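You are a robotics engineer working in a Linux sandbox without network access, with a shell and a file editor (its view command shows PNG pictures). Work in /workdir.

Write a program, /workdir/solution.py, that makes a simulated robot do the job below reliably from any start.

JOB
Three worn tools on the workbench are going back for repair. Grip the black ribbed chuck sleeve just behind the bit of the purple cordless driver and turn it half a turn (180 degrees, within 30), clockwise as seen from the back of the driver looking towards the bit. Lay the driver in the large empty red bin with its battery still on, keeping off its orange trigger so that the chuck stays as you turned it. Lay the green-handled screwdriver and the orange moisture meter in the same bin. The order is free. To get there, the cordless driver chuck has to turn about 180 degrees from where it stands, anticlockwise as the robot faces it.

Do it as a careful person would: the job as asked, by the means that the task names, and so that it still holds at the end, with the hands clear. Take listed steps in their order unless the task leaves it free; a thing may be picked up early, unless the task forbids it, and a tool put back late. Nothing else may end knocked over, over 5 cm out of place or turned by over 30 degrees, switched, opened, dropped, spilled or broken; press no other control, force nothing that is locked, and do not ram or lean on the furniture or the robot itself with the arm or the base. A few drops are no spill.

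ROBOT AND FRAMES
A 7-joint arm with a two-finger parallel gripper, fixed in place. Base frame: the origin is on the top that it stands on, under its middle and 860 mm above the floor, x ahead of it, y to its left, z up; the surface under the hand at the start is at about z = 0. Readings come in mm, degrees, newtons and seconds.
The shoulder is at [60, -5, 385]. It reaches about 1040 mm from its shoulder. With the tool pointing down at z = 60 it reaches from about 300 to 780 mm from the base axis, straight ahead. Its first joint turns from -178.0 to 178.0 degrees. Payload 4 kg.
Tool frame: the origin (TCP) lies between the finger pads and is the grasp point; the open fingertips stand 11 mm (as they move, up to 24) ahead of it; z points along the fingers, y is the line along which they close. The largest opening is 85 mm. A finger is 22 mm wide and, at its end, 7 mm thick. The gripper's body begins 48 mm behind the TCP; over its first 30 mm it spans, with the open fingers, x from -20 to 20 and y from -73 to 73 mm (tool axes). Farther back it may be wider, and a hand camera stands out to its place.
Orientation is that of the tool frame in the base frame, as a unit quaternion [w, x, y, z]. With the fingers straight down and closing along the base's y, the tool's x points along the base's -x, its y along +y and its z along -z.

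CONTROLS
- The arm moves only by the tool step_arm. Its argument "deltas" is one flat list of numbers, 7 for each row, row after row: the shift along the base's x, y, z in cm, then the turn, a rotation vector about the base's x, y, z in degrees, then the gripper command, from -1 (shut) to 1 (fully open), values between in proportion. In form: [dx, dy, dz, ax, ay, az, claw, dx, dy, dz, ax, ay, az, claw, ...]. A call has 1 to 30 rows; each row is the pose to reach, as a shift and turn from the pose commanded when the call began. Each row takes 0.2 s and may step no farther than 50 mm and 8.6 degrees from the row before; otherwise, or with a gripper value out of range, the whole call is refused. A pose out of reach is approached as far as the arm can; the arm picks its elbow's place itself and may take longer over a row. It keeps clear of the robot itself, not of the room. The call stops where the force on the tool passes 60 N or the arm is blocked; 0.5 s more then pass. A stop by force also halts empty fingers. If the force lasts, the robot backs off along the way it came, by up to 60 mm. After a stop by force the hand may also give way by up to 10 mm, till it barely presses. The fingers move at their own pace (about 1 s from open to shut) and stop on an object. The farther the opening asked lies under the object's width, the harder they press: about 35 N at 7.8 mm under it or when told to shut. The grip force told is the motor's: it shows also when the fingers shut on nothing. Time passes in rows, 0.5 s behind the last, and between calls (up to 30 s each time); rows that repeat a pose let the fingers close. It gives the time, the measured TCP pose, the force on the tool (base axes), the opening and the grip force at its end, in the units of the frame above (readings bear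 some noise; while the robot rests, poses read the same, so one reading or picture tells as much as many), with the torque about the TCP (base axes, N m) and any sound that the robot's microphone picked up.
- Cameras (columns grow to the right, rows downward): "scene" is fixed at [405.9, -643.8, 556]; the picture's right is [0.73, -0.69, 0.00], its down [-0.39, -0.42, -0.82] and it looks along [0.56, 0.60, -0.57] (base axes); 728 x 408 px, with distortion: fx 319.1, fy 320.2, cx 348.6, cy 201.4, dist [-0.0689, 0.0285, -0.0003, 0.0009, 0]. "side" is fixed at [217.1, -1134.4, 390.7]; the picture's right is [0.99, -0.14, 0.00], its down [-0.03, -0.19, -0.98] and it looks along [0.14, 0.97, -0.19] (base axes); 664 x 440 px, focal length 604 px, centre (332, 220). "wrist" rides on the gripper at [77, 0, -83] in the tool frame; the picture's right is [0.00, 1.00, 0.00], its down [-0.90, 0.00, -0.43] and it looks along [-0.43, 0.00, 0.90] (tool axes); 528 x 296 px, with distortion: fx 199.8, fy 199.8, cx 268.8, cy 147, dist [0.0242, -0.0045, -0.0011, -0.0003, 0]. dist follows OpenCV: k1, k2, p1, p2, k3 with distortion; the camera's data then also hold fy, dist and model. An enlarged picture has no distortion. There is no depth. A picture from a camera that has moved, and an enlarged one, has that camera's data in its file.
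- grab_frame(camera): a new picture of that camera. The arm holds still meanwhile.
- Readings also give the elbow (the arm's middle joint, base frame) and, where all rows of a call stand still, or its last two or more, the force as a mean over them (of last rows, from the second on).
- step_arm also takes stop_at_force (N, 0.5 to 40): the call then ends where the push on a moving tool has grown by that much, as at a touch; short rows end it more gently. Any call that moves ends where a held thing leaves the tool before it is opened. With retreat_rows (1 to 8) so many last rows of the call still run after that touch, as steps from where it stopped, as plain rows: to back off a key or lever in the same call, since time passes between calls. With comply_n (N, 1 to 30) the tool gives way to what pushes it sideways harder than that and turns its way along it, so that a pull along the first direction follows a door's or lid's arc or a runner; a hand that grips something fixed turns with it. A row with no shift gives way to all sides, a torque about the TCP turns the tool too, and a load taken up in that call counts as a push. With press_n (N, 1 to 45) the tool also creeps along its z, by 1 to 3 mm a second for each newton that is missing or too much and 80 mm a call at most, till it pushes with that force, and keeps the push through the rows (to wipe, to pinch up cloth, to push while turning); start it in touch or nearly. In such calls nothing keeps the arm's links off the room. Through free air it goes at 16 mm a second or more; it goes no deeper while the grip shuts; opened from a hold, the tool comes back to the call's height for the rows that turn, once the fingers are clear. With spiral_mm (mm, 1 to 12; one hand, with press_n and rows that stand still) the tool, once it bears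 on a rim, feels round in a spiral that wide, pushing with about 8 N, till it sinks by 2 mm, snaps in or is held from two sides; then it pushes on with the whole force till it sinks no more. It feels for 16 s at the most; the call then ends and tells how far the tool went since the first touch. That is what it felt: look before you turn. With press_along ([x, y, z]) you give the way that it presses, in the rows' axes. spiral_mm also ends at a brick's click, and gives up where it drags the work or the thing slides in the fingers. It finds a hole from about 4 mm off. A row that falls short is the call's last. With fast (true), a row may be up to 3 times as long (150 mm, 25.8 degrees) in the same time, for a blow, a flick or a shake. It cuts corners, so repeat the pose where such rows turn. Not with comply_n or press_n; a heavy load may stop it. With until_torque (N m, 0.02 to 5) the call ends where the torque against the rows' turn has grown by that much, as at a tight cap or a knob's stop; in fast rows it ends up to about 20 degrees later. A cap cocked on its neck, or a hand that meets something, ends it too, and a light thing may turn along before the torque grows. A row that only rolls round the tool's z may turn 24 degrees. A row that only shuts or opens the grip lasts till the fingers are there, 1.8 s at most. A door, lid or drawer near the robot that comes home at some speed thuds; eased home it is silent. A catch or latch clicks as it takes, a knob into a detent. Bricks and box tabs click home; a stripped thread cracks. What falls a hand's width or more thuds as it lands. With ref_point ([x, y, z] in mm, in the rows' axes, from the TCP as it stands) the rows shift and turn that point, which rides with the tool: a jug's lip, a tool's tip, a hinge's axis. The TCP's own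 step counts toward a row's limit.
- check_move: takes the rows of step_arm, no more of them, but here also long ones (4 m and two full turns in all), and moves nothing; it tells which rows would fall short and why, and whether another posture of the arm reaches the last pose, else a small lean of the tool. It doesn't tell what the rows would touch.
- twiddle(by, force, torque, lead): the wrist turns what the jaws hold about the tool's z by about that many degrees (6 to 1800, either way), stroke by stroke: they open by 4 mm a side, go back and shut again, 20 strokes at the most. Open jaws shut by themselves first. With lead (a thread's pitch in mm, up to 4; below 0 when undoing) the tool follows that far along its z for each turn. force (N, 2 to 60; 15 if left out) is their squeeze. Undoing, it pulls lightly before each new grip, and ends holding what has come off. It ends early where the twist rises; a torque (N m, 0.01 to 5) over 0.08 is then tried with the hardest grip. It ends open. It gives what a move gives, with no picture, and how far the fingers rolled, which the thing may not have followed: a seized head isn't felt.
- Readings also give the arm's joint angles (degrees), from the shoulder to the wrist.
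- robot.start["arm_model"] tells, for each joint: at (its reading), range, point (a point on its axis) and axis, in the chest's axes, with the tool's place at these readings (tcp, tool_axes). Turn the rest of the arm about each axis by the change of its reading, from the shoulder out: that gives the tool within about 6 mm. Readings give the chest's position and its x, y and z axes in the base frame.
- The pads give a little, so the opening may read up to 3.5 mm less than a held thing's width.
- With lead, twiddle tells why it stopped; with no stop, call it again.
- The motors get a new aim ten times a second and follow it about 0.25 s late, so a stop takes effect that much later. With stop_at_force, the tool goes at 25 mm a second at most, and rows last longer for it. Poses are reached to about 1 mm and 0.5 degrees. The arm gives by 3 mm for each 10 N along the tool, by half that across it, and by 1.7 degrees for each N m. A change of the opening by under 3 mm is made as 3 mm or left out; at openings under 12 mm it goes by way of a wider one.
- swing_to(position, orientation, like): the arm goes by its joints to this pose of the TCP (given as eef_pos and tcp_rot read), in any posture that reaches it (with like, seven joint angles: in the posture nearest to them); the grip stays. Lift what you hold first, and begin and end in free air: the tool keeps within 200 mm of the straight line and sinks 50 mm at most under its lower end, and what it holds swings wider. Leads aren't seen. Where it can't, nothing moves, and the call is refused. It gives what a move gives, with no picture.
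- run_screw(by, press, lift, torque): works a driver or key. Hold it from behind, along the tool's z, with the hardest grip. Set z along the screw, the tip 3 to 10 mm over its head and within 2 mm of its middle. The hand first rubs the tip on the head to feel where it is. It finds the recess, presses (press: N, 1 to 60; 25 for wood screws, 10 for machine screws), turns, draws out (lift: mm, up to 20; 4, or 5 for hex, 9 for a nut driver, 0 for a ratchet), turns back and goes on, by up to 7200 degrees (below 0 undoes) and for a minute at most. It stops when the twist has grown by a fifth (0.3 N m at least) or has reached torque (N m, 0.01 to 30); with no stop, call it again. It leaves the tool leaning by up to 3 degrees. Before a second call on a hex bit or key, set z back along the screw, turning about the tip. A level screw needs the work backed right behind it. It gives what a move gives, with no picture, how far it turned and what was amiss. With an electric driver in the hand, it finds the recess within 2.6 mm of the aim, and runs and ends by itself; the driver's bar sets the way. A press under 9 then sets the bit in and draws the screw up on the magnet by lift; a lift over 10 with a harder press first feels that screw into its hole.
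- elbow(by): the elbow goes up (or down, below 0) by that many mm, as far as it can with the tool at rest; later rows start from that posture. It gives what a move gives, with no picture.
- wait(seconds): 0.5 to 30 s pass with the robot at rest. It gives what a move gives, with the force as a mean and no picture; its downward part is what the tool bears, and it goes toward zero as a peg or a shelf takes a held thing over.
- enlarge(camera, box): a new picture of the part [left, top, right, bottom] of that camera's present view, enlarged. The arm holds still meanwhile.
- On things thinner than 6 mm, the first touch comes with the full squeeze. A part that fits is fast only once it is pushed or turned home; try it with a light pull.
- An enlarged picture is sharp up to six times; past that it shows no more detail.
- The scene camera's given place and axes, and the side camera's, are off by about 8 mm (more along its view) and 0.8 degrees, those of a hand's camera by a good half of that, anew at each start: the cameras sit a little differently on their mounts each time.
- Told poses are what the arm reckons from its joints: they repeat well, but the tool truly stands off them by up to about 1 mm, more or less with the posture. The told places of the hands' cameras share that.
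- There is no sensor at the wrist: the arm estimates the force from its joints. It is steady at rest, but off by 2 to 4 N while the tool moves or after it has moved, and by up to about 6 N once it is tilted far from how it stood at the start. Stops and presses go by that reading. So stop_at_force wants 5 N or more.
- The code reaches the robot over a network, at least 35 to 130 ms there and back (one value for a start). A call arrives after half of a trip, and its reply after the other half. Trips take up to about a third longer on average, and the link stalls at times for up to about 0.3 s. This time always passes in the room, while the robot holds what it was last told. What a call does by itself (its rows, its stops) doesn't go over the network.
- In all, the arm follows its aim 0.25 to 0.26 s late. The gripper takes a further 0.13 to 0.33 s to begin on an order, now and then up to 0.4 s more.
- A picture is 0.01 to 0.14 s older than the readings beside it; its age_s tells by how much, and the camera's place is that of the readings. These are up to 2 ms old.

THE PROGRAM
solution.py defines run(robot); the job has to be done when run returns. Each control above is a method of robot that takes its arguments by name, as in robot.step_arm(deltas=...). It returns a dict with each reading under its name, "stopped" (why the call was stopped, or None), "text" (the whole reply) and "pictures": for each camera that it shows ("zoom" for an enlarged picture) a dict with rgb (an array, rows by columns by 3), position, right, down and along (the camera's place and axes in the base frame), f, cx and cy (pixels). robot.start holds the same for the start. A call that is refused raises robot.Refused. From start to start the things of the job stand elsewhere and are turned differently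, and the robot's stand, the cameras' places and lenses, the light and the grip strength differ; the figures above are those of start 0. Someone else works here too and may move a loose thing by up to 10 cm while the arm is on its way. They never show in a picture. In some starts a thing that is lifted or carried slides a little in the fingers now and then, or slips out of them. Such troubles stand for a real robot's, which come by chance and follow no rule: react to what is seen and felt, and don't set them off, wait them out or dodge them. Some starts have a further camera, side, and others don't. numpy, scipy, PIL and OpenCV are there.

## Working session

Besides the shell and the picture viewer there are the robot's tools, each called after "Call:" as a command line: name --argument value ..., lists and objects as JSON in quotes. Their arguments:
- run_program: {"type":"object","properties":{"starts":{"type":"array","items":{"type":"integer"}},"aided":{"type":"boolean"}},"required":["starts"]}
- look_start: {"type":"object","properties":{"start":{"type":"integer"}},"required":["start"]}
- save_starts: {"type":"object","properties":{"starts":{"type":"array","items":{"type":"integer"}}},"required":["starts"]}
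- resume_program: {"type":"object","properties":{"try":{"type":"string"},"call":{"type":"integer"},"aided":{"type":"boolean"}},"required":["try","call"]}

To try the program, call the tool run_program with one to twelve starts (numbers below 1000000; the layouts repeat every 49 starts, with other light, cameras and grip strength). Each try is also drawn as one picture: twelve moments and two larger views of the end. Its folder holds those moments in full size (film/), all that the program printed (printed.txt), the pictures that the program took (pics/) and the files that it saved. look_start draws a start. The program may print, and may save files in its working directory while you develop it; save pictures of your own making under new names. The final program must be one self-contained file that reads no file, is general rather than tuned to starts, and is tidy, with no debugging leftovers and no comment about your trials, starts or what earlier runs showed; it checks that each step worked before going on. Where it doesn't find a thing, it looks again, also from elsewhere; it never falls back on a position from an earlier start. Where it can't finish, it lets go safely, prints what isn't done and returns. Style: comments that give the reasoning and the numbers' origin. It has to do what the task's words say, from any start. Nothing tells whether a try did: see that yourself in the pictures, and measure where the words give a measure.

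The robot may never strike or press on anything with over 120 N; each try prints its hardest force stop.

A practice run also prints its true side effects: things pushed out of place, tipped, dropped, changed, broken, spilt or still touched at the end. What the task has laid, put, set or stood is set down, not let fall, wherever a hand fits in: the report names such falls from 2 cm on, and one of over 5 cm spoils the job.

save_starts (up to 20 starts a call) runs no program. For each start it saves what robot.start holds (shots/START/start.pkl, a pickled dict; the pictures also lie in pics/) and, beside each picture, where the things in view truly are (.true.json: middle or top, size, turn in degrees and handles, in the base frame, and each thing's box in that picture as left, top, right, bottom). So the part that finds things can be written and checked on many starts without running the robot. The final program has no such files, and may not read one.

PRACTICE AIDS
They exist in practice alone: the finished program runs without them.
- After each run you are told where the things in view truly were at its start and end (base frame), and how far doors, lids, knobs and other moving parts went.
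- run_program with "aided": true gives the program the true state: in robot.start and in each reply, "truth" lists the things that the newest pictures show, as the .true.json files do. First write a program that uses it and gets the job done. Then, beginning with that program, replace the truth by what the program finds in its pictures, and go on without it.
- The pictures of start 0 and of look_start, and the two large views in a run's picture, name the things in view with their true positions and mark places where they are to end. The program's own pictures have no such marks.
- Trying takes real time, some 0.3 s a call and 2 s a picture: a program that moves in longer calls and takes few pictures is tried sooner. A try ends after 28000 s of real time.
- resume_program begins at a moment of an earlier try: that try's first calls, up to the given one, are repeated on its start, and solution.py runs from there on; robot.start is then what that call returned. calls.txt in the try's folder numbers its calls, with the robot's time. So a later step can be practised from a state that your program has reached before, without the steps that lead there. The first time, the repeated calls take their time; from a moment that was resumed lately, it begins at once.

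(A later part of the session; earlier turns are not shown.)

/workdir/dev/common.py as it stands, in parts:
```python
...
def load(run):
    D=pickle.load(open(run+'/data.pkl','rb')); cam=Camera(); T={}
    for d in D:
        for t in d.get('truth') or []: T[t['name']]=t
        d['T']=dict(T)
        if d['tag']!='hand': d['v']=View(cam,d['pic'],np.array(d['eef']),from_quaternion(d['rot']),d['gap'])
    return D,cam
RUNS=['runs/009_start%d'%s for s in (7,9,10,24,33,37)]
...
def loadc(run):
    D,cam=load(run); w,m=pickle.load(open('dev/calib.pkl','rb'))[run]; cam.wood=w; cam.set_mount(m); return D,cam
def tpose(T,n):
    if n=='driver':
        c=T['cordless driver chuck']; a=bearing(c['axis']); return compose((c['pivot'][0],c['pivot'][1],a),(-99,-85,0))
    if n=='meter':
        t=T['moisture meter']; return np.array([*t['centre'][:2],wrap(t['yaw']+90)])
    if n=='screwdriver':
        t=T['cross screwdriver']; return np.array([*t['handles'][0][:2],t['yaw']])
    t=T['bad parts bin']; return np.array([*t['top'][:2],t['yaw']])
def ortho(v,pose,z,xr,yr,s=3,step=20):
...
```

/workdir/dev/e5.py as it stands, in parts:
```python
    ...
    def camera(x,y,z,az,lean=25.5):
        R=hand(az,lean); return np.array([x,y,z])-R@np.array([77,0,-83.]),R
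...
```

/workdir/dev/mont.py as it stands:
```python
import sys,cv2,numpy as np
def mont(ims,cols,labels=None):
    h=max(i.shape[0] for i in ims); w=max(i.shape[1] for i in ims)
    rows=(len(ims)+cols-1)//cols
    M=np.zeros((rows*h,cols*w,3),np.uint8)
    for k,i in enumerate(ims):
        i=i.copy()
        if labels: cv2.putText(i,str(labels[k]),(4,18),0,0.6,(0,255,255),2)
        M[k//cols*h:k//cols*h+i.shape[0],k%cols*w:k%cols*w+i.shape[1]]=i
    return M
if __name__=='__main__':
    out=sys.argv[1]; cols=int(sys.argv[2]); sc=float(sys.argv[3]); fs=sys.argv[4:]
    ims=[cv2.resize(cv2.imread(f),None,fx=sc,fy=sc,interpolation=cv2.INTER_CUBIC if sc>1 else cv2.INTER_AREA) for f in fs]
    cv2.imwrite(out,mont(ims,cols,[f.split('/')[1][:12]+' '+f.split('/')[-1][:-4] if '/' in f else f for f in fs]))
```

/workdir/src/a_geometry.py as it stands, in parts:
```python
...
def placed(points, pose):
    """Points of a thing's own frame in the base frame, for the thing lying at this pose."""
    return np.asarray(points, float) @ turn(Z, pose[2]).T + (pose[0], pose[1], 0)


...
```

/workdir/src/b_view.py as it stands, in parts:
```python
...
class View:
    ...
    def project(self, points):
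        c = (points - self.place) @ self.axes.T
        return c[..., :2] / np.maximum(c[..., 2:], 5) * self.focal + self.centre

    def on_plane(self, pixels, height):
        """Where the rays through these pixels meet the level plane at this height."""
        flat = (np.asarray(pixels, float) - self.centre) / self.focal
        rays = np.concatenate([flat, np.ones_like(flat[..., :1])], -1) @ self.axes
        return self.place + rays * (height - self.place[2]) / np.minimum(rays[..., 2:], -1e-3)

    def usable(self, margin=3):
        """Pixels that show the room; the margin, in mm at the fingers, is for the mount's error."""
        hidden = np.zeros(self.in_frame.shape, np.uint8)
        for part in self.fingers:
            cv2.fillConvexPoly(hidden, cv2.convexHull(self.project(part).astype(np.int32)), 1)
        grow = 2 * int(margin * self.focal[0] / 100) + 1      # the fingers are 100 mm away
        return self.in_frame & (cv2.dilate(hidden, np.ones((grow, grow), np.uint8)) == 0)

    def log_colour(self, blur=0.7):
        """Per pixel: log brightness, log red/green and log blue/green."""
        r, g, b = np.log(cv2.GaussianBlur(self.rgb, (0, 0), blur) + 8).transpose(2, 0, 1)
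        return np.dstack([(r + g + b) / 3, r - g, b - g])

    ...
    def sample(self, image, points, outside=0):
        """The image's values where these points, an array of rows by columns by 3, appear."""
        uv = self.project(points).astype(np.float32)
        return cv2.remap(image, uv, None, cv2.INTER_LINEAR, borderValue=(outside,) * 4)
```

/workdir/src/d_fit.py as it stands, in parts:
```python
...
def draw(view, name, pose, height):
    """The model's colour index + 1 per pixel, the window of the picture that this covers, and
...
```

View /workdir/dev/m1.png

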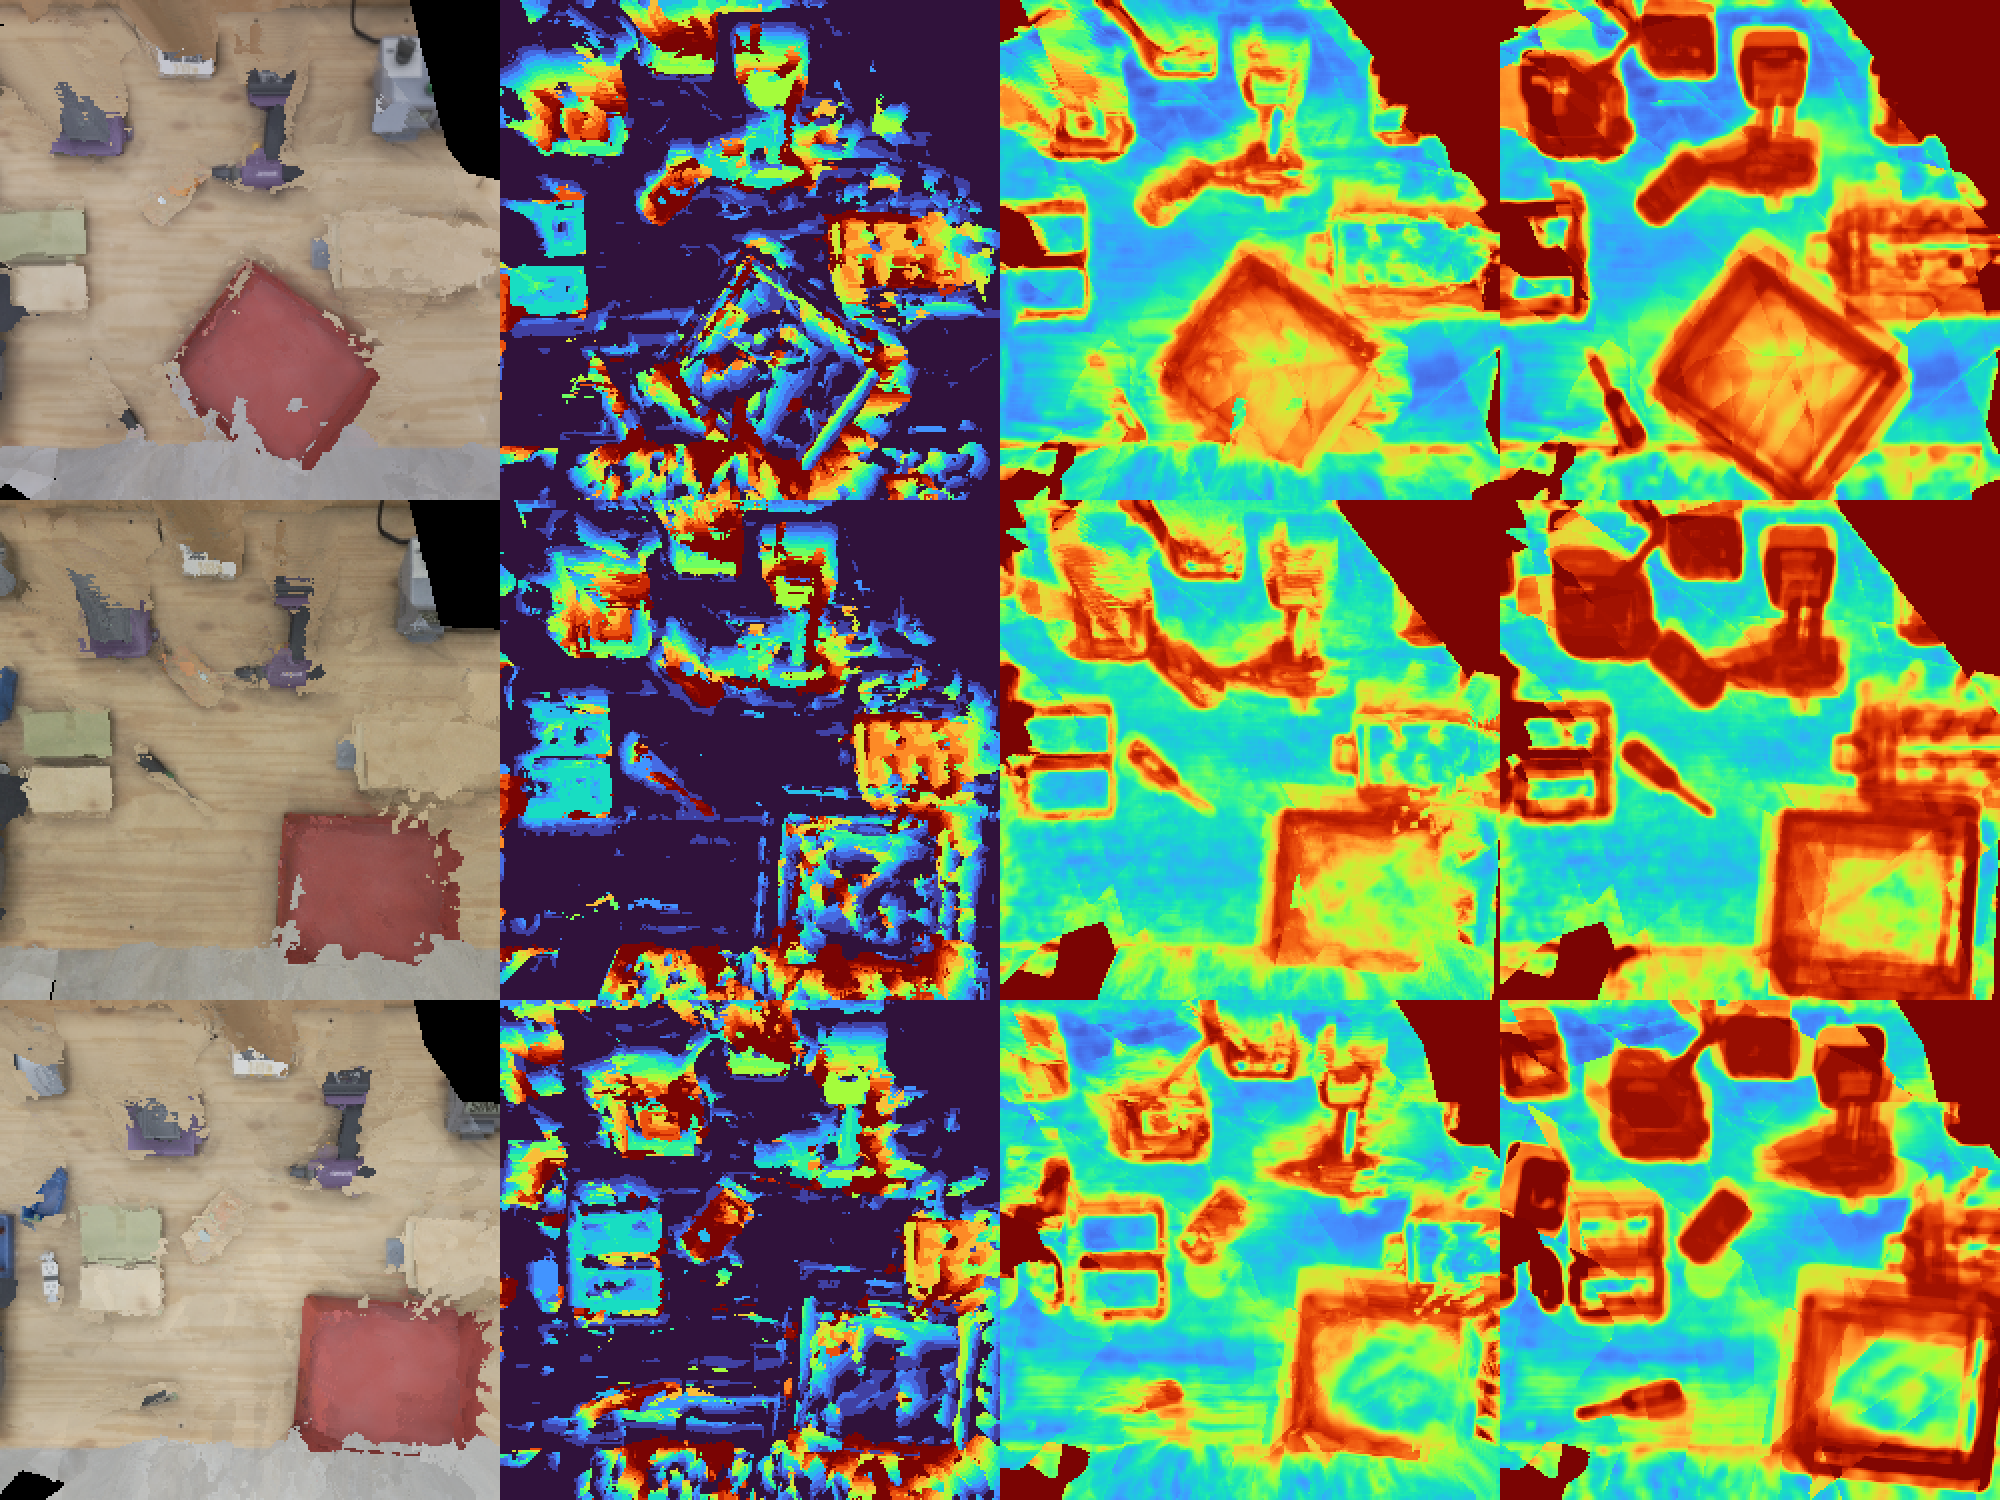

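```bash
cd /workdir && cat > dev/h2.py <<'E'
exec(open('dev/common.py').read())
CELL=5; FLOOR=-860
HS=np.r_[FLOOR,0:64:8,64:140:10,150:330:25].astype(float)
def features(v,poses):
    L=(v.log_colour(1.0)-v.camera.wood).astype(np.float32); known=np.zeros(L.shape[:2],np.uint8)
    for n,p in poses.items():
        lab,w,_=draw(v,n,p,0); known[w]|=lab
    u=v.usable()&(cv2.dilate(known,np.ones((9,9),np.uint8))==0)
    return np.dstack([L[...,0],L[...,1]*1.5,L[...,2]*1.5,u]).astype(np.float32)
def heights(V,F,i,win=5):
    v=V[i]; ref=F[i][::2,::2]; px=np.dstack(np.meshgrid(np.arange(0,528,2),np.arange(0,296,2)))
    nb=[j for j in np.argsort([np.linalg.norm(w.place-v.place) for w in V]) if np.linalg.norm(V[j].place-v.place)>60][:6]
    cost=[]
    for h in HS:
        P=v.on_plane(px,h).astype(np.float32); E=[]
        for j in nb:
            s=V[j].sample(F[j],P); ok=((s[...,3]>.99)&(ref[...,3]>.99)).astype(np.float32)
            d=(s-ref)[...,:3]*ok[...,None]; w=cv2.blur(ok,(win,win))+1e-6
            d[...,0]-=0.85*cv2.blur(d[...,0],(win,win))/w*ok
            e=cv2.blur(np.minimum(abs(d).sum(2),0.2),(win,win))/w
            E.append(np.where((w>0.5)&(ok>0),e,np.nan))
        E=np.sort(E,0)[:3]; n=np.isfinite(E).sum(0)
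        cost.append(np.where(n>0,np.nansum(E,0)/np.maximum(n,1),np.nan))
    cost=np.array(cost)
    l,a,b=ref[...,0],ref[...,1]/1.5,ref[...,2]/1.5; cool=.88*b-.48*a; rosy=.88*a+.48*b
    wood=(abs(rosy)<0.06)&(abs(cool)<0.1); grey=(abs(rosy)<0.06)&(cool>0.1)&(cool<0.3)&(l>-0.5)
    typ=np.nanmedian(cost[1][wood])
    valid=np.isfinite(cost).sum(0)>len(HS)//2
    cost=np.where(np.isfinite(cost),cost,2*typ)/typ
    cost=np.minimum(cost,4)
    cost[0]+=np.where(grey,-0.4,1); cost[1]+=np.where(wood,-0.15,1)
    return sgm(cost.astype(np.float32)),valid&(ref[...,3]>.99)
def sgm(cost,p1=0.25,p2=1.2):
    total=np.zeros_like(cost)
    for axis in (1,2):
        for way in (1,-1):
            c=np.moveaxis(cost,axis,0)[::way]; t=np.moveaxis(total,axis,0)[::way]; run=c[0].copy()
            for k in range(len(c)):
                run-=run.min(0); best=np.minimum(run,p2)
                best[2:]=np.minimum(best[2:],run[1:-1]+p1); best[1:-1]=np.minimum(best[1:-1],run[2:]+p1)
                run=c[k]+best; t[k]+=run
    return HS[total.argmin(0)]
def fuse(V,H,lo,hi):
    gx,gy=np.meshgrid(np.arange(lo[0],hi[0],CELL),np.arange(lo[1],hi[1],CELL))
    top=np.full(gx.shape,np.nan); seen=np.zeros(gx.shape,bool); out=[]
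    levels=np.r_[-15,6:140:6,150:330:25]
    for z in levels:
        solid=0;free=0;P=np.dstack([gx,gy,gx*0+z])
        for v,(h,ok) in zip(V,H):
            s=cv2.remap(np.where(ok,h,np.nan).astype(np.float32),(v.project(P)/2).astype(np.float32),None,cv2.INTER_NEAREST,borderValue=np.nan)
            free=free+(s<z); solid=solid+((s>=z)&(s<z+30))
        out.append((solid,free))
    solid,free=np.array(out).transpose(1,0,2,3)
    occ=(solid>free)&(solid>=2)|((solid>=1)&(free==0))
    top=np.where(occ,levels[:,None,None],-20).max(0)
    return gx,gy,top,solid,free
if __name__=='__main__':
  ims=[]
  for run in RUNS[2],RUNS[4],RUNS[5]:
    D,cam=loadc(run); DD=[d for d in D if d['tag'] in('survey','first','bad parts bin','cordless driver','moisture meter')]; V=[d['v'] for d in DD]
    poses={n:tpose(DD[-1]['T'],n) for n in MODELS}
    t=time.time(); F=[features(v,poses) for v in V]; H=[heights(V,F,i) for i in range(len(V))]; print(time.time()-t)
    gx,gy,top,solid,free=fuse(V,H,(100,-250),(1100,750)); print(time.time()-t)
    cm=lambda h: cv2.applyColorMap((h*1.6+32).clip(0,255).astype(np.uint8),cv2.COLORMAP_TURBO)
    a=cm(top); a[(top<-15)&(free[1]==0)]=255
    ims.append(np.hstack([cv2.resize(a[::-1],(592,592),interpolation=0),cv2.resize(mont([cm(h)*ok[...,None] for h,ok in H[1:10]],3),(1056,592),interpolation=0)]))
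  cv2.imwrite('dev/m1.png',np.vstack(ims))
E
python3 dev/h2.py 2>&1 | grep -v -i warn
```

```text
7.8156163692474365
8.386511325836182
7.379438638687134
7.866870164871216
7.826798677444458
8.400609970092773
```

View /workdir/dev/m1.png

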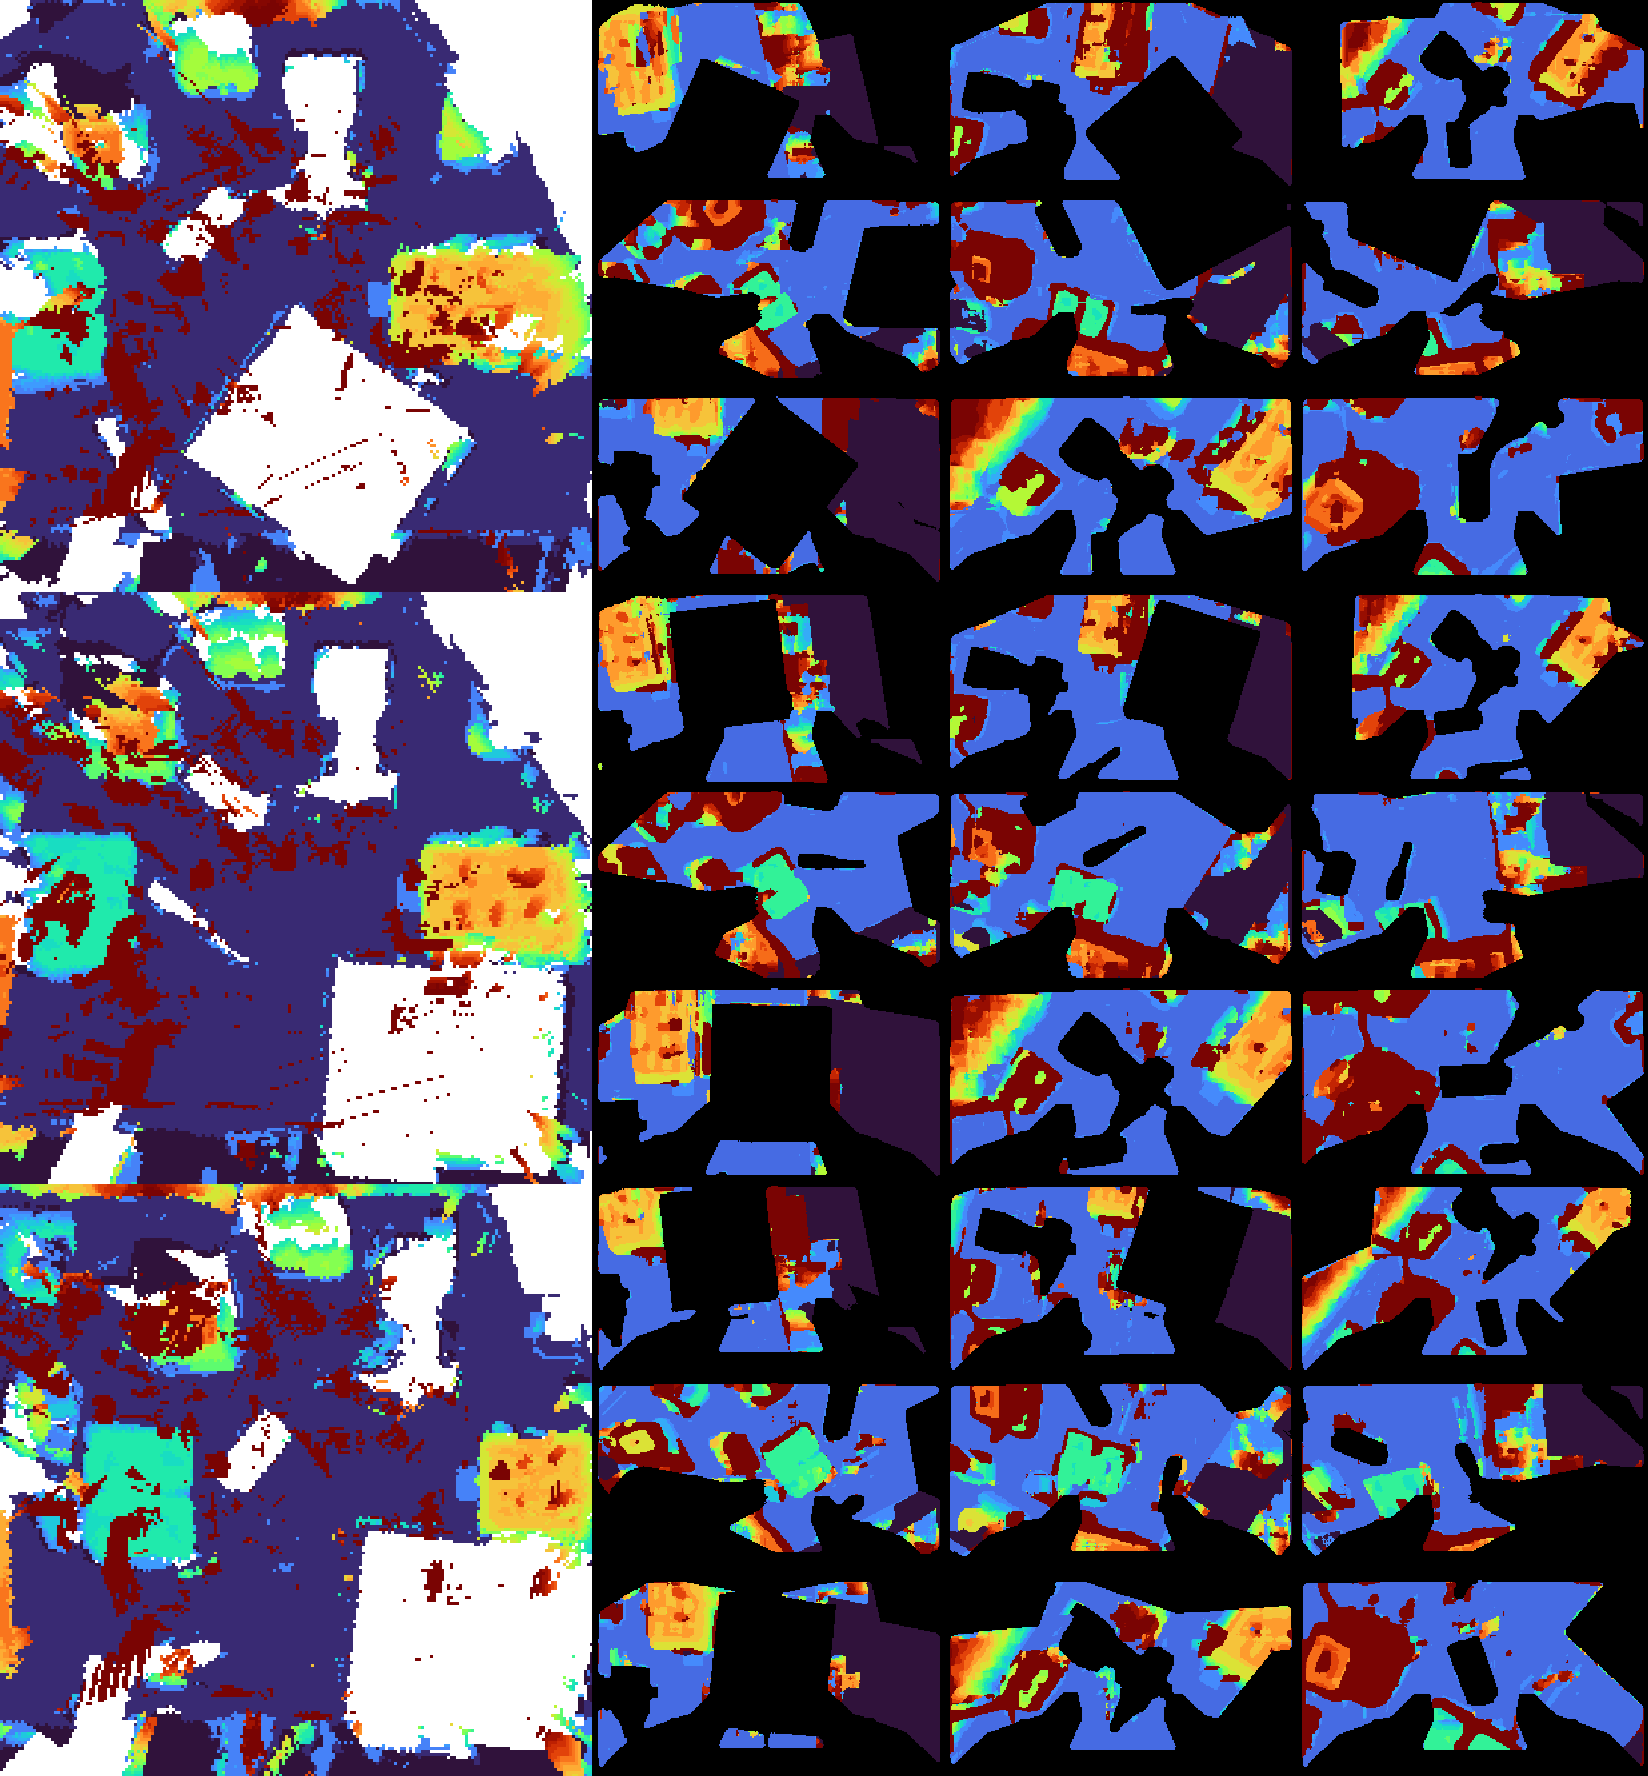

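```bash
cd /workdir && python3 - <<'E'
s=open('dev/h2.py').read()
s=s.replace("HS=np.r_[FLOOR,0:64:8,64:140:10,150:330:25]","HS=np.r_[FLOOR,-650,-400,-200,0:64:8,64:140:10,150:330:25]")
s=s.replace("typ=np.nanmedian(cost[1][wood])","typ=np.nanmedian(cost[4][wood])")
s=s.replace('''    valid=np.isfinite(cost).sum(0)>len(HS)//2
    cost=np.where(np.isfinite(cost),cost,2*typ)/typ
    cost=np.minimum(cost,4)
    cost[0]+=np.where(grey,-0.4,1); cost[1]+=np.where(wood,-0.15,1)
    return sgm(cost.astype(np.float32)),valid&(ref[...,3]>.99)''','''    fin=np.isfinite(cost); valid=fin[4]
    cost=np.minimum(np.nan_to_num(cost/typ,nan=9),5)
    cost=np.where(fin,cost,np.median(cost,0))
    cost[:4]+=np.where(grey,-0.3,np.where(wood,0.3,2)); cost[4]+=np.where(wood,-0.15,1); cost[4:]+=HS[4:,None,None]*0.001
    return sgm(cost.astype(np.float32)),valid&(ref[...,3]>.99)''')
s=s.replace("best[2:]=np.minimum(best[2:],run[1:-1]+p1); best[1:-1]=np.minimum(best[1:-1],run[2:]+p1)","best[1:]=np.minimum(best[1:],run[:-1]+p1); best[:-1]=np.minimum(best[:-1],run[1:]+p1)")
i=s.index("    occ=(solid>free)"); j=s.index("    return gx,gy,top")
s=s[:i]+'''    clear=(free>=1)&(free>=solid)
    clear[1:-1]&=clear[2:]
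    top=np.r_[-20,0,levels[2:]][np.where(clear.any(0),clear.argmax(0),-1)]
'''+s[j:]
s=s.replace("levels=np.r_[-15,6:140:6","levels=np.r_[-15,10:140:6").replace("a[(top<-15)&(free[1]==0)]=255","")
open('dev/h2.py','w').write(s)
E
python3 dev/h2.py 2>&1 | grep -v -i warn
```

```text
8.387256383895874
8.926850080490112
7.985537052154541
8.519570350646973
8.31586217880249
8.845768690109253
```

View /workdir/dev/m1.png

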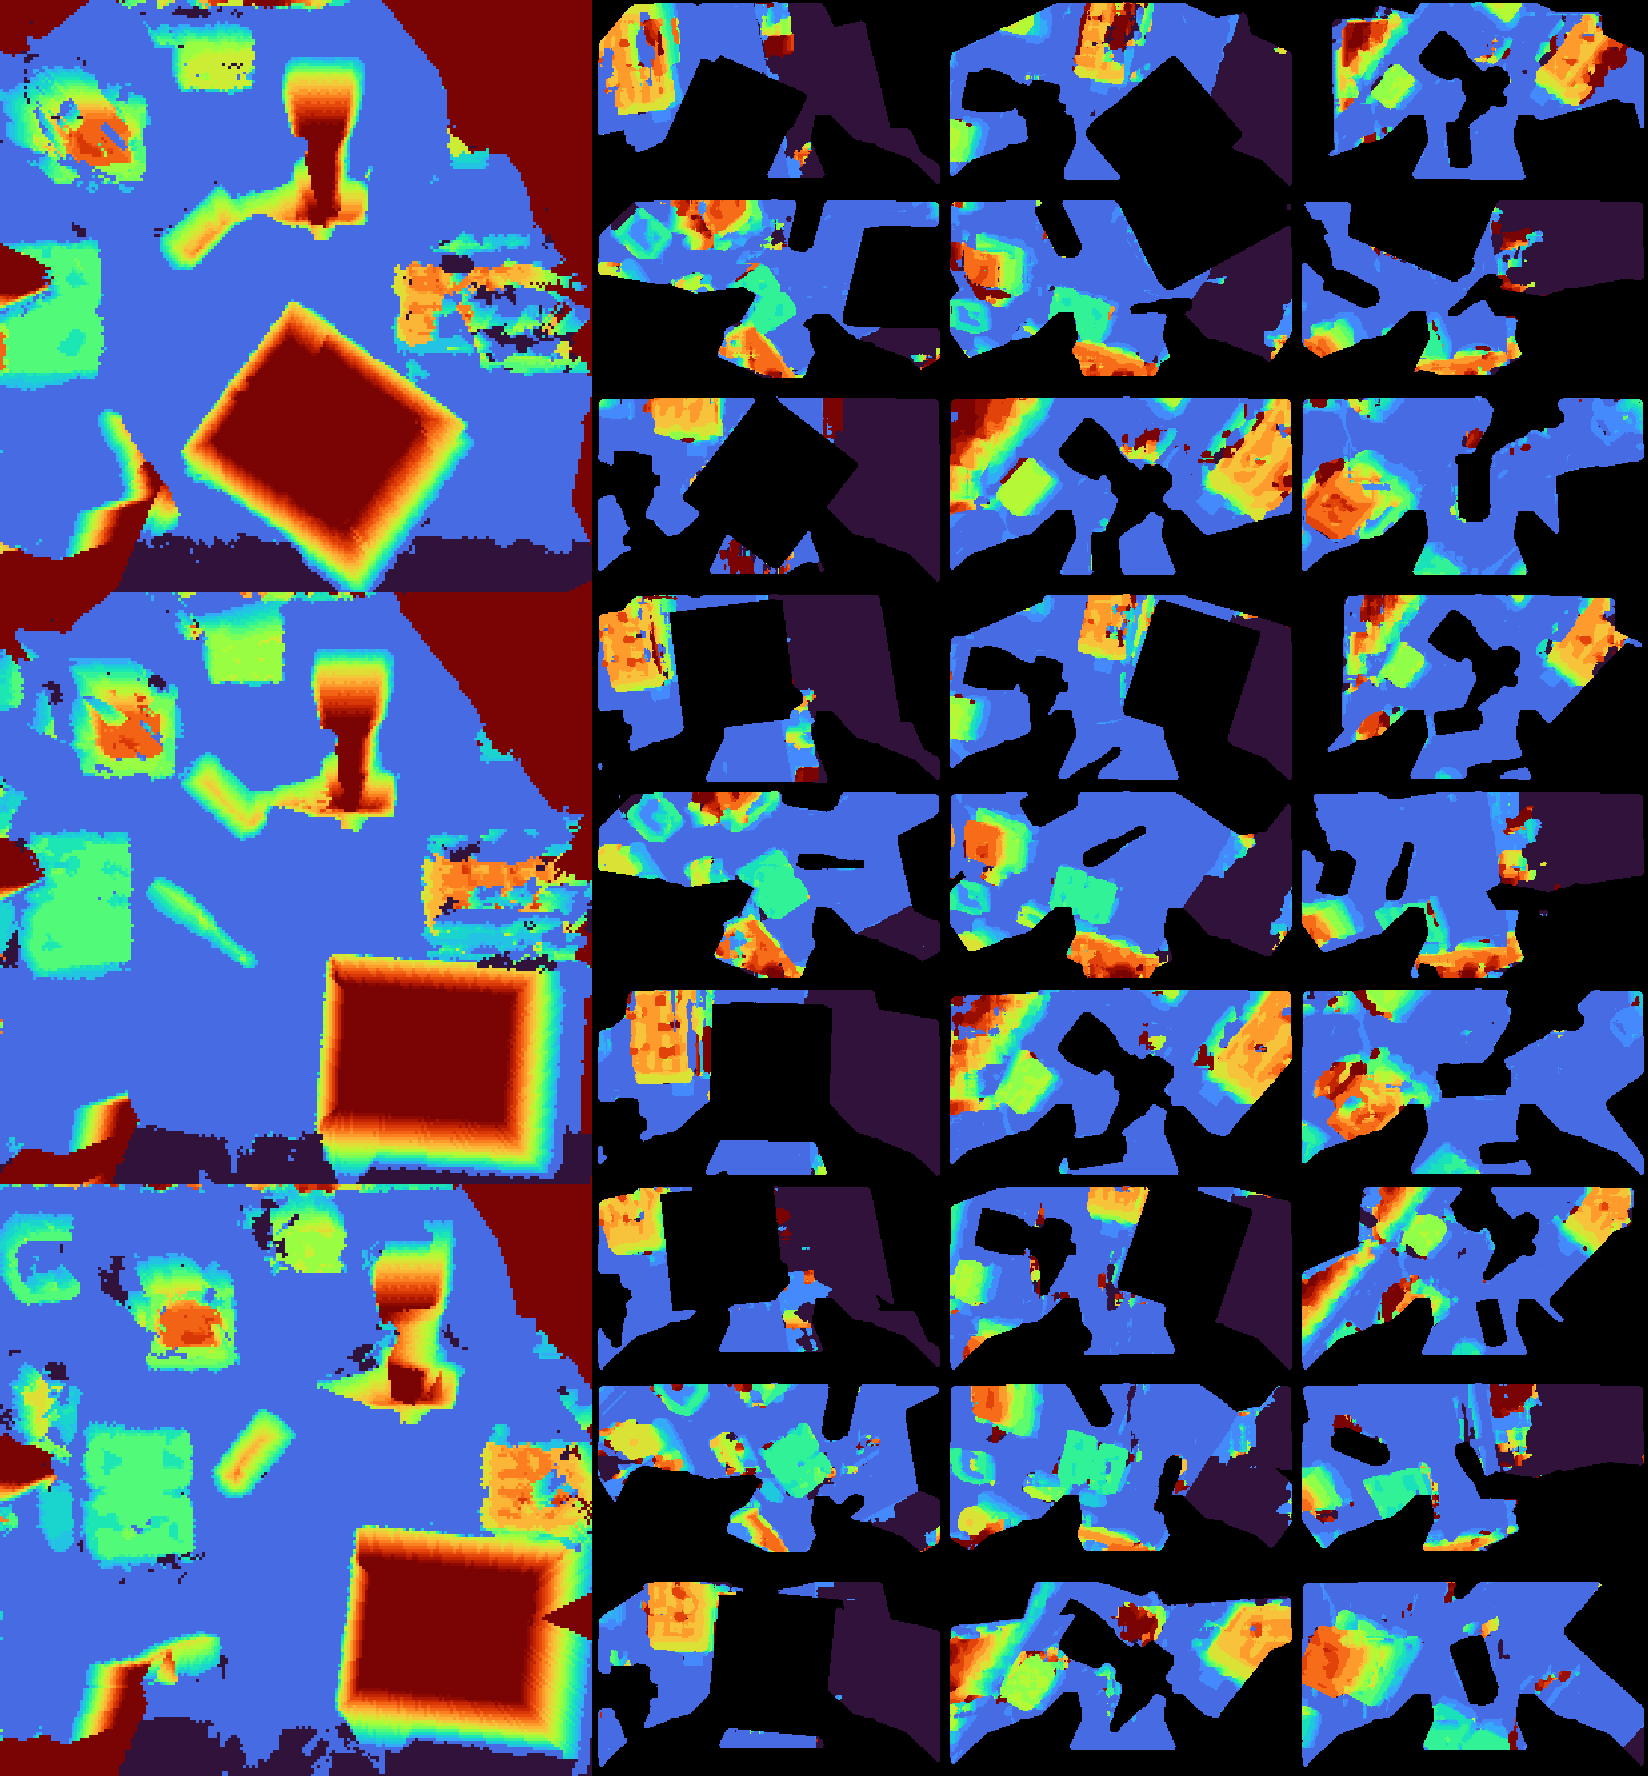

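```bash
cd /workdir && cat > dev/pack.py <<'E'
exec(open('dev/common.py').read())
from scipy.optimize import differential_evolution
def B(x0,x1,y0,y1): return np.array([(x0+x1)/2,(y0+y1)/2,(x1-x0)/2,(y1-y0)/2])
def pts(bs,s=12):
    o=[]
    for cx,cy,hx,hy in bs:
        for t in np.linspace(-1,1,int(2*hx/s)+2): o+=[(cx+t*hx,cy-hy),(cx+t*hx,cy+hy)]
        for t in np.linspace(-1,1,int(2*hy/s)+2): o+=[(cx-hx,cy+t*hy),(cx+hx,cy+t*hy)]
    return np.array(o)@[1,1j]
drv=[B(-59,69,55,115),B(69,92,59,111),B(92,131,66,104),B(131,175,81,89),B(1,16,115,147),B(32,47,23,48),B(-25,27,-48,56),B(-39,63,-127,-46),B(-14,46,-16,12)]
met=[B(-68,58,-28,28),B(58,72,-13,13)]; sd=[B(-49,56,-16,16),B(56,156,-3,3)]
mpad=[B(-6,16,-44,44)]; mheel=[B(-15,25,-66,66)]; spad=[B(4,26,-34,34)]; sheel=[B(-5,35,-55,55)]; sw=[B(-52,-32,-8,8)]; dheel=[B(-62,62,-22,18)]
P={k:pts(globals()[k]) for k in 'drv met sd mpad mheel spad sheel sw dheel'.split()}
def W(k,p): return P[k][None]*np.exp(1j*np.radians(p[2]))[:,None]+(p[0]+1j*p[1])[:,None]
def wall(k,p): w=W(k,p); return np.minimum(146-abs(w.real),166-abs(w.imag)).min(1)
def dist(k,p,k2,p2):
    w=(W(k,p)-(p2[0]+1j*p2[1])[:,None])*np.exp(-1j*np.radians(p2[2]))[:,None]; o=1e9
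    for cx,cy,hx,hy in globals()[k2]:
        dx=abs(w.real-cx)-hx; dy=abs(w.imag-cy)-hy
        o=np.minimum(o,(np.hypot(np.maximum(dx,0),np.maximum(dy,0))+np.minimum(np.maximum(dx,dy),0)).min(1))
    return o
def terms(x):
    d,m,s=x[0:3],x[3:6],x[6:9]
    two=lambda a,p,b,q: np.minimum(dist(a,p,b,q),dist(b,q,a,p))
    return dict(dw=wall('drv',d),dm=two('met',m,'drv',d),ds=two('sd',s,'drv',d),mw=wall('met',m)+7,sw=wall('sd',s)+7,ms=two('met',m,'sd',s)+4,
      mh=wall('mheel',m)+9,sh=wall('sheel',s)+9,dh=wall('dheel',d)+5,mps=two('mpad',m,'sd',s)+9,spm=two('spad',s,'met',m)+9,shs=two('sheel',s,'sw',m)+7)
def f(x):
    T=np.array(list(terms(x).values())); return 2*np.log(np.exp(-(T-T.min(0))/2).sum(0))-T.min(0)
def draw_(x):
    im=np.full((400,400,3),255,np.uint8); cv2.rectangle(im,(54,34),(346,366),(0,0,255))
    for k,p,c in [('drv',x[:3],(150,0,150)),('met',x[3:6],(0,120,255)),('sw',x[3:6],(0,0,0)),('mheel',x[3:6],(180,180,180)),('sd',x[6:],(0,150,0)),('sheel',x[6:],(180,180,180))]:
        for cx,cy,hx,hy in globals()[k]:
            q=placed([(cx+a*hx,cy+b*hy,0) for a,b in((1,1),(1,-1),(-1,-1),(-1,1))],p); cv2.polylines(im,[np.c_[200+q[:,0],200-q[:,1]].astype(np.int32)],True,c)
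    return im
ims=[]
for seed,(ma,sa) in enumerate(itertools.product((0,90,180,270),(0,90,180,270))):
    o=differential_evolution(f,[(-90,-20),(-40,30),(-40,50),(-10,100),(-120,120),(ma-50,ma+50),(-60,110),(-130,130),(sa-50,sa+50)],vectorized=True,updating='deferred',popsize=20,maxiter=150,seed=seed,polish=False,tol=1e-4)
    t={k:round(float(v[0])) for k,v in terms(o.x[:,None]).items()}; print(seed,round(-o.fun,1),min(t.values()),o.x.round(),t if -o.fun>6 else ''); ims.append(draw_(o.x))
cv2.imwrite('dev/m1.png',cv2.resize(mont(ims,4,range(16)),None,fx=.7,fy=.7,interpolation=cv2.INTER_AREA))
E
time python3 dev/pack.py
```

```text
0 11.4 14 [ -73.    4.   -3.   58.    4.   40.   37. -111.   50.] {'dw': 15, 'dm': 16, 'ds': 15, 'mw': 32, 'sw': 14, 'ms': 21, 'mh': 36, 'sh': 24, 'dh': 15, 'mps': 18, 'spm': 19, 'shs': 22}
1 12.4 15 [ -70.    3.    1.   59.   11.   44.   47. -109.   55.] {'dw': 15, 'dm': 15, 'ds': 18, 'mw': 33, 'sw': 15, 'ms': 20, 'mh': 32, 'sh': 31, 'dh': 19, 'mps': 17, 'spm': 21, 'shs': 26}
2 11.8 14 [-70. -17.  -8.  63. -79. -50.  87.  95. 157.] {'dw': 15, 'dm': 25, 'ds': 14, 'mw': 30, 'sw': 15, 'ms': 102, 'mh': 26, 'sh': 15, 'dh': 16, 'mps': 122, 'spm': 90, 'shs': 92}
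3 11.5 14 [-73.   4.   0.  63.  26.  19.  93. -47. 225.] {'dw': 14, 'dm': 16, 'ds': 15, 'mw': 17, 'sw': 14, 'ms': 18, 'mh': 47, 'sh': 20, 'dh': 16, 'mps': 19, 'spm': 31, 'shs': 31}
4 8.6 11 [-75.   7.   0.  72. -84.  46.  39.  -5.  50.] {'dw': 12, 'dm': 18, 'ds': 11, 'mw': 20, 'sw': 11, 'ms': 35, 'mh': 18, 'sh': 51, 'dh': 14, 'mps': 25, 'spm': 26, 'shs': 73}
5 10.7 14 [-73.   5.  -0.  76. -93.  41.  45. -23.  54.] {'dw': 14, 'dm': 17, 'ds': 14, 'mw': 14, 'sw': 15, 'ms': 23, 'mh': 17, 'sh': 45, 'dh': 15, 'mps': 15, 'spm': 22, 'shs': 70}
6 11.8 14 [-70. -17.  -8.  49. -72.  98.  87.  95. 157.] {'dw': 15, 'dm': 30, 'ds': 14, 'mw': 30, 'sw': 15, 'ms': 88, 'mh': 38, 'sh': 15, 'dh': 16, 'mps': 126, 'spm': 75, 'shs': 152}
7 11.0 14 [-73.   4.  -2.  31. -88.  90.  86.   4. 270.] {'dw': 15, 'dm': 14, 'ds': 16, 'mw': 17, 'sw': 21, 'ms': 15, 'mh': 58, 'sh': 14, 'dh': 15, 'mps': 17, 'spm': 17, 'shs': 96}
8 8.6 10 [-75.   4.  -0.  68. -91. 229.  39.  -8.  50.] {'dw': 12, 'dm': 21, 'ds': 10, 'mw': 19, 'sw': 11, 'ms': 35, 'mh': 22, 'sh': 51, 'dh': 14, 'mps': 24, 'spm': 24, 'shs': 20}
9 10.0 13 [ -74.    6.   -0.   70.   22.  180.   94. -113.  133.] {'dw': 13, 'dm': 15, 'ds': 13, 'mw': 15, 'sw': 14, 'ms': 14, 'mh': 70, 'sh': 17, 'dh': 15, 'mps': 39, 'spm': 74, 'shs': 71}
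10 11.8 14 [-70. -17.  -8.  60. -71. 130.  87.  95. 157.] {'dw': 15, 'dm': 28, 'ds': 14, 'mw': 28, 'sw': 15, 'ms': 100, 'mh': 35, 'sh': 16, 'dh': 16, 'mps': 110, 'spm': 87, 'shs': 140}
11 6.0 8 [-66. -19. -16.  69.  96. 154.  91. -47. 224.] 
12 8.6 10 [-75.   6.  -0.  67. -90. 229.  39.  -6.  50.] {'dw': 12, 'dm': 21, 'ds': 10, 'mw': 20, 'sw': 11, 'ms': 35, 'mh': 23, 'sh': 51, 'dh': 14, 'mps': 24, 'spm': 23, 'shs': 20}
13 11.0 14 [ -73.    4.   -1.   74.  -17.  270.   19. -109.   90.] {'dw': 15, 'dm': 17, 'ds': 14, 'mw': 51, 'sw': 15, 'ms': 15, 'mh': 15, 'sh': 61, 'dh': 15, 'mps': 17, 'spm': 17, 'shs': 96}
14 11.8 14 [-70. -17.  -8.  51. -69. 274.  87.  95. 157.] {'dw': 15, 'dm': 30, 'ds': 14, 'mw': 31, 'sw': 15, 'ms': 80, 'mh': 37, 'sh': 16, 'dh': 16, 'mps': 135, 'spm': 74, 'shs': 68}
15 8.9 12 [-76.   4.  -4.  21. -24. 276.  88.  -0. 270.] {'dw': 15, 'dm': 12, 'ds': 17, 'mw': 76, 'sw': 17, 'ms': 23, 'mh': 65, 'sh': 12, 'dh': 12, 'mps': 15, 'spm': 14, 'shs': 15}
real	0m27.308s
user	0m23.528s
sys	0m3.515s
```

View /workdir/dev/m1.png

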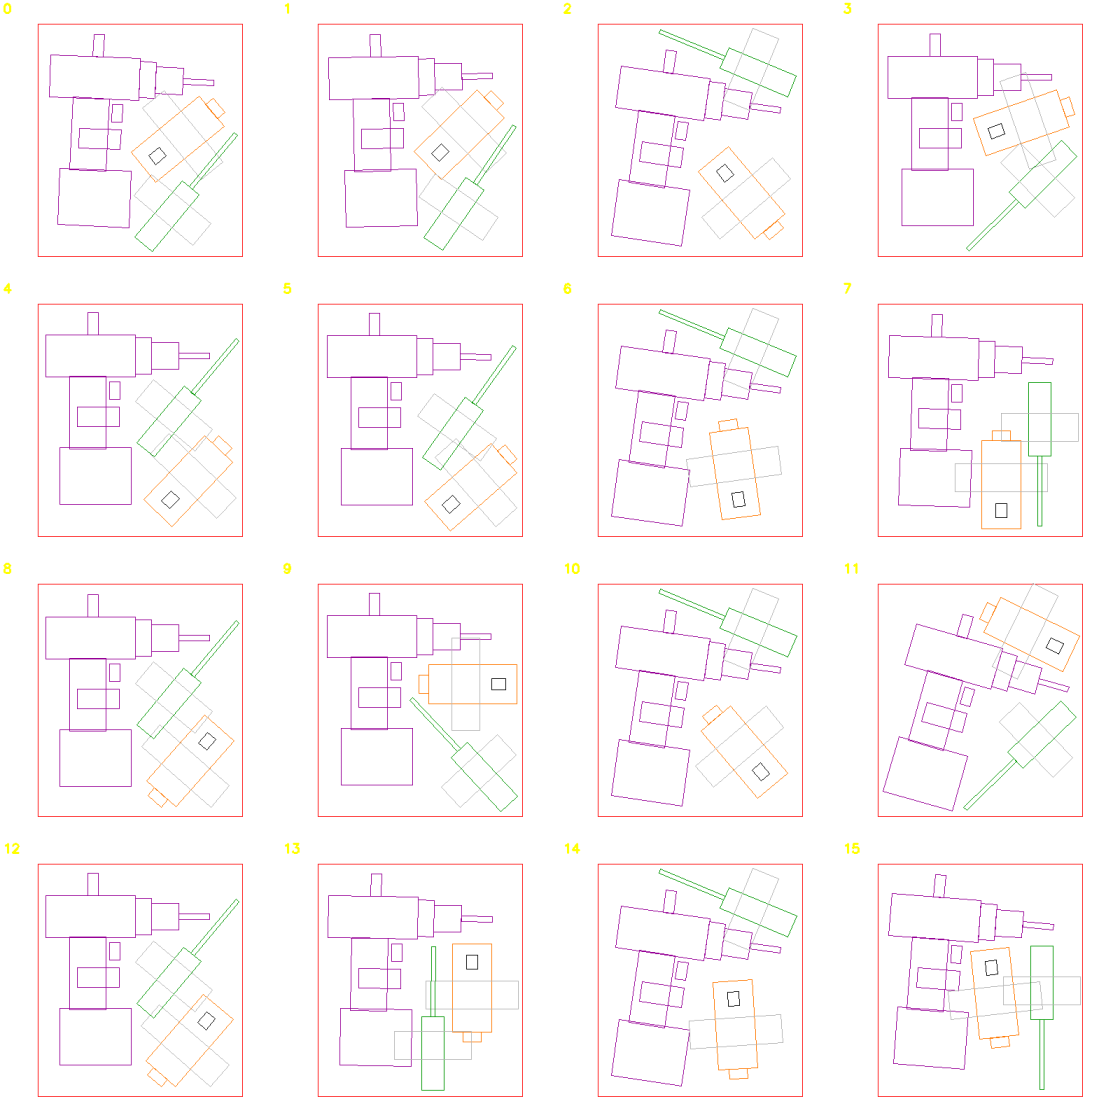

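```bash
cd /workdir && cat > dev/p10.py <<'E'
exec(open('dev/common.py').read())
ims=[]
for run in RUNS:
    D,cam=loadc(run)
    d=[d for d in D if d['tag']=='cordless driver'][0]; ims.append(ortho(d['v'],tpose(d['T'],'driver'),34,(60,200),(60,120),4))
cv2.imwrite('dev/m1.png',mont(ims,3))
S=set()
for s in range(40):
    st=pickle.load(open('shots/%d/start.pkl'%s,'rb')); S.add(str(np.round(st['chest position'])+0)+str(np.round(st['chest axes'],2).ravel()+0))
    if s in(0,9): print(st['arm_model'] if s==0 else '', st['eef_pos'], list(st))
print(S)
E
python3 dev/p10.py | cut -c1-1800
```

```text
{'at': [-2.85, 25.32, -37.79, 101.86, 17.9, 58.83, 138.41], 'range': [[-175.0, 175.0], [-126.0, 126.0], [-175.0, 175.0], [2.0, 145.0], [-175.0, 175.0], [-117.0, 117.0], [-175.0, 175.0]], 'point': [[60.0, 0.0, -128.3], [59.7, -5.4, 0.0], [149.3, -16.2, 190.2], [235.8, -15.5, 382.1], [366.0, 108.3, 276.1], [433.7, 168.6, 221.4], [433.9, 168.7, 53.9]], 'axis': [[0.0, 0.0, 1.0], [0.0496, 0.9988, 0.0], [-0.4271, 0.0212, -0.904], [-0.514, 0.8168, 0.262], [-0.6402, -0.5686, 0.5165], [-0.6646, 0.7472, -0.0012], [-0.0017, 0.0001, 1.0]], 'slides': [False, False, False, False, False, False, False], 'tcp': [434.1, 168.7, -88.1], 'tool_axes': [[-1.0, -0.0012, -0.0017], [-0.0012, 1.0, -0.0001], [0.0017, -0.0001, -1.0]]} [434.1, 168.6, 296.7] ['stopped', 'text', 'time', 'eef_pos', 'tcp_rot', 'wrist_force', 'moment', 'finger_gap', 'grasp_force', 'joint angles', 'elbow', 'chest position', 'chest axes', 'pictures', 'arm_model']
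 [143.0, -484.1, 355.4] ['stopped', 'text', 'time', 'eef_pos', 'tcp_rot', 'wrist_force', 'moment', 'finger_gap', 'grasp_force', 'joint angles', 'elbow', 'chest position', 'chest axes', 'pictures', 'arm_model']
{'[  0.   0. 385.][1. 0. 0. 0. 1. 0. 0. 0. 1.]'}
```

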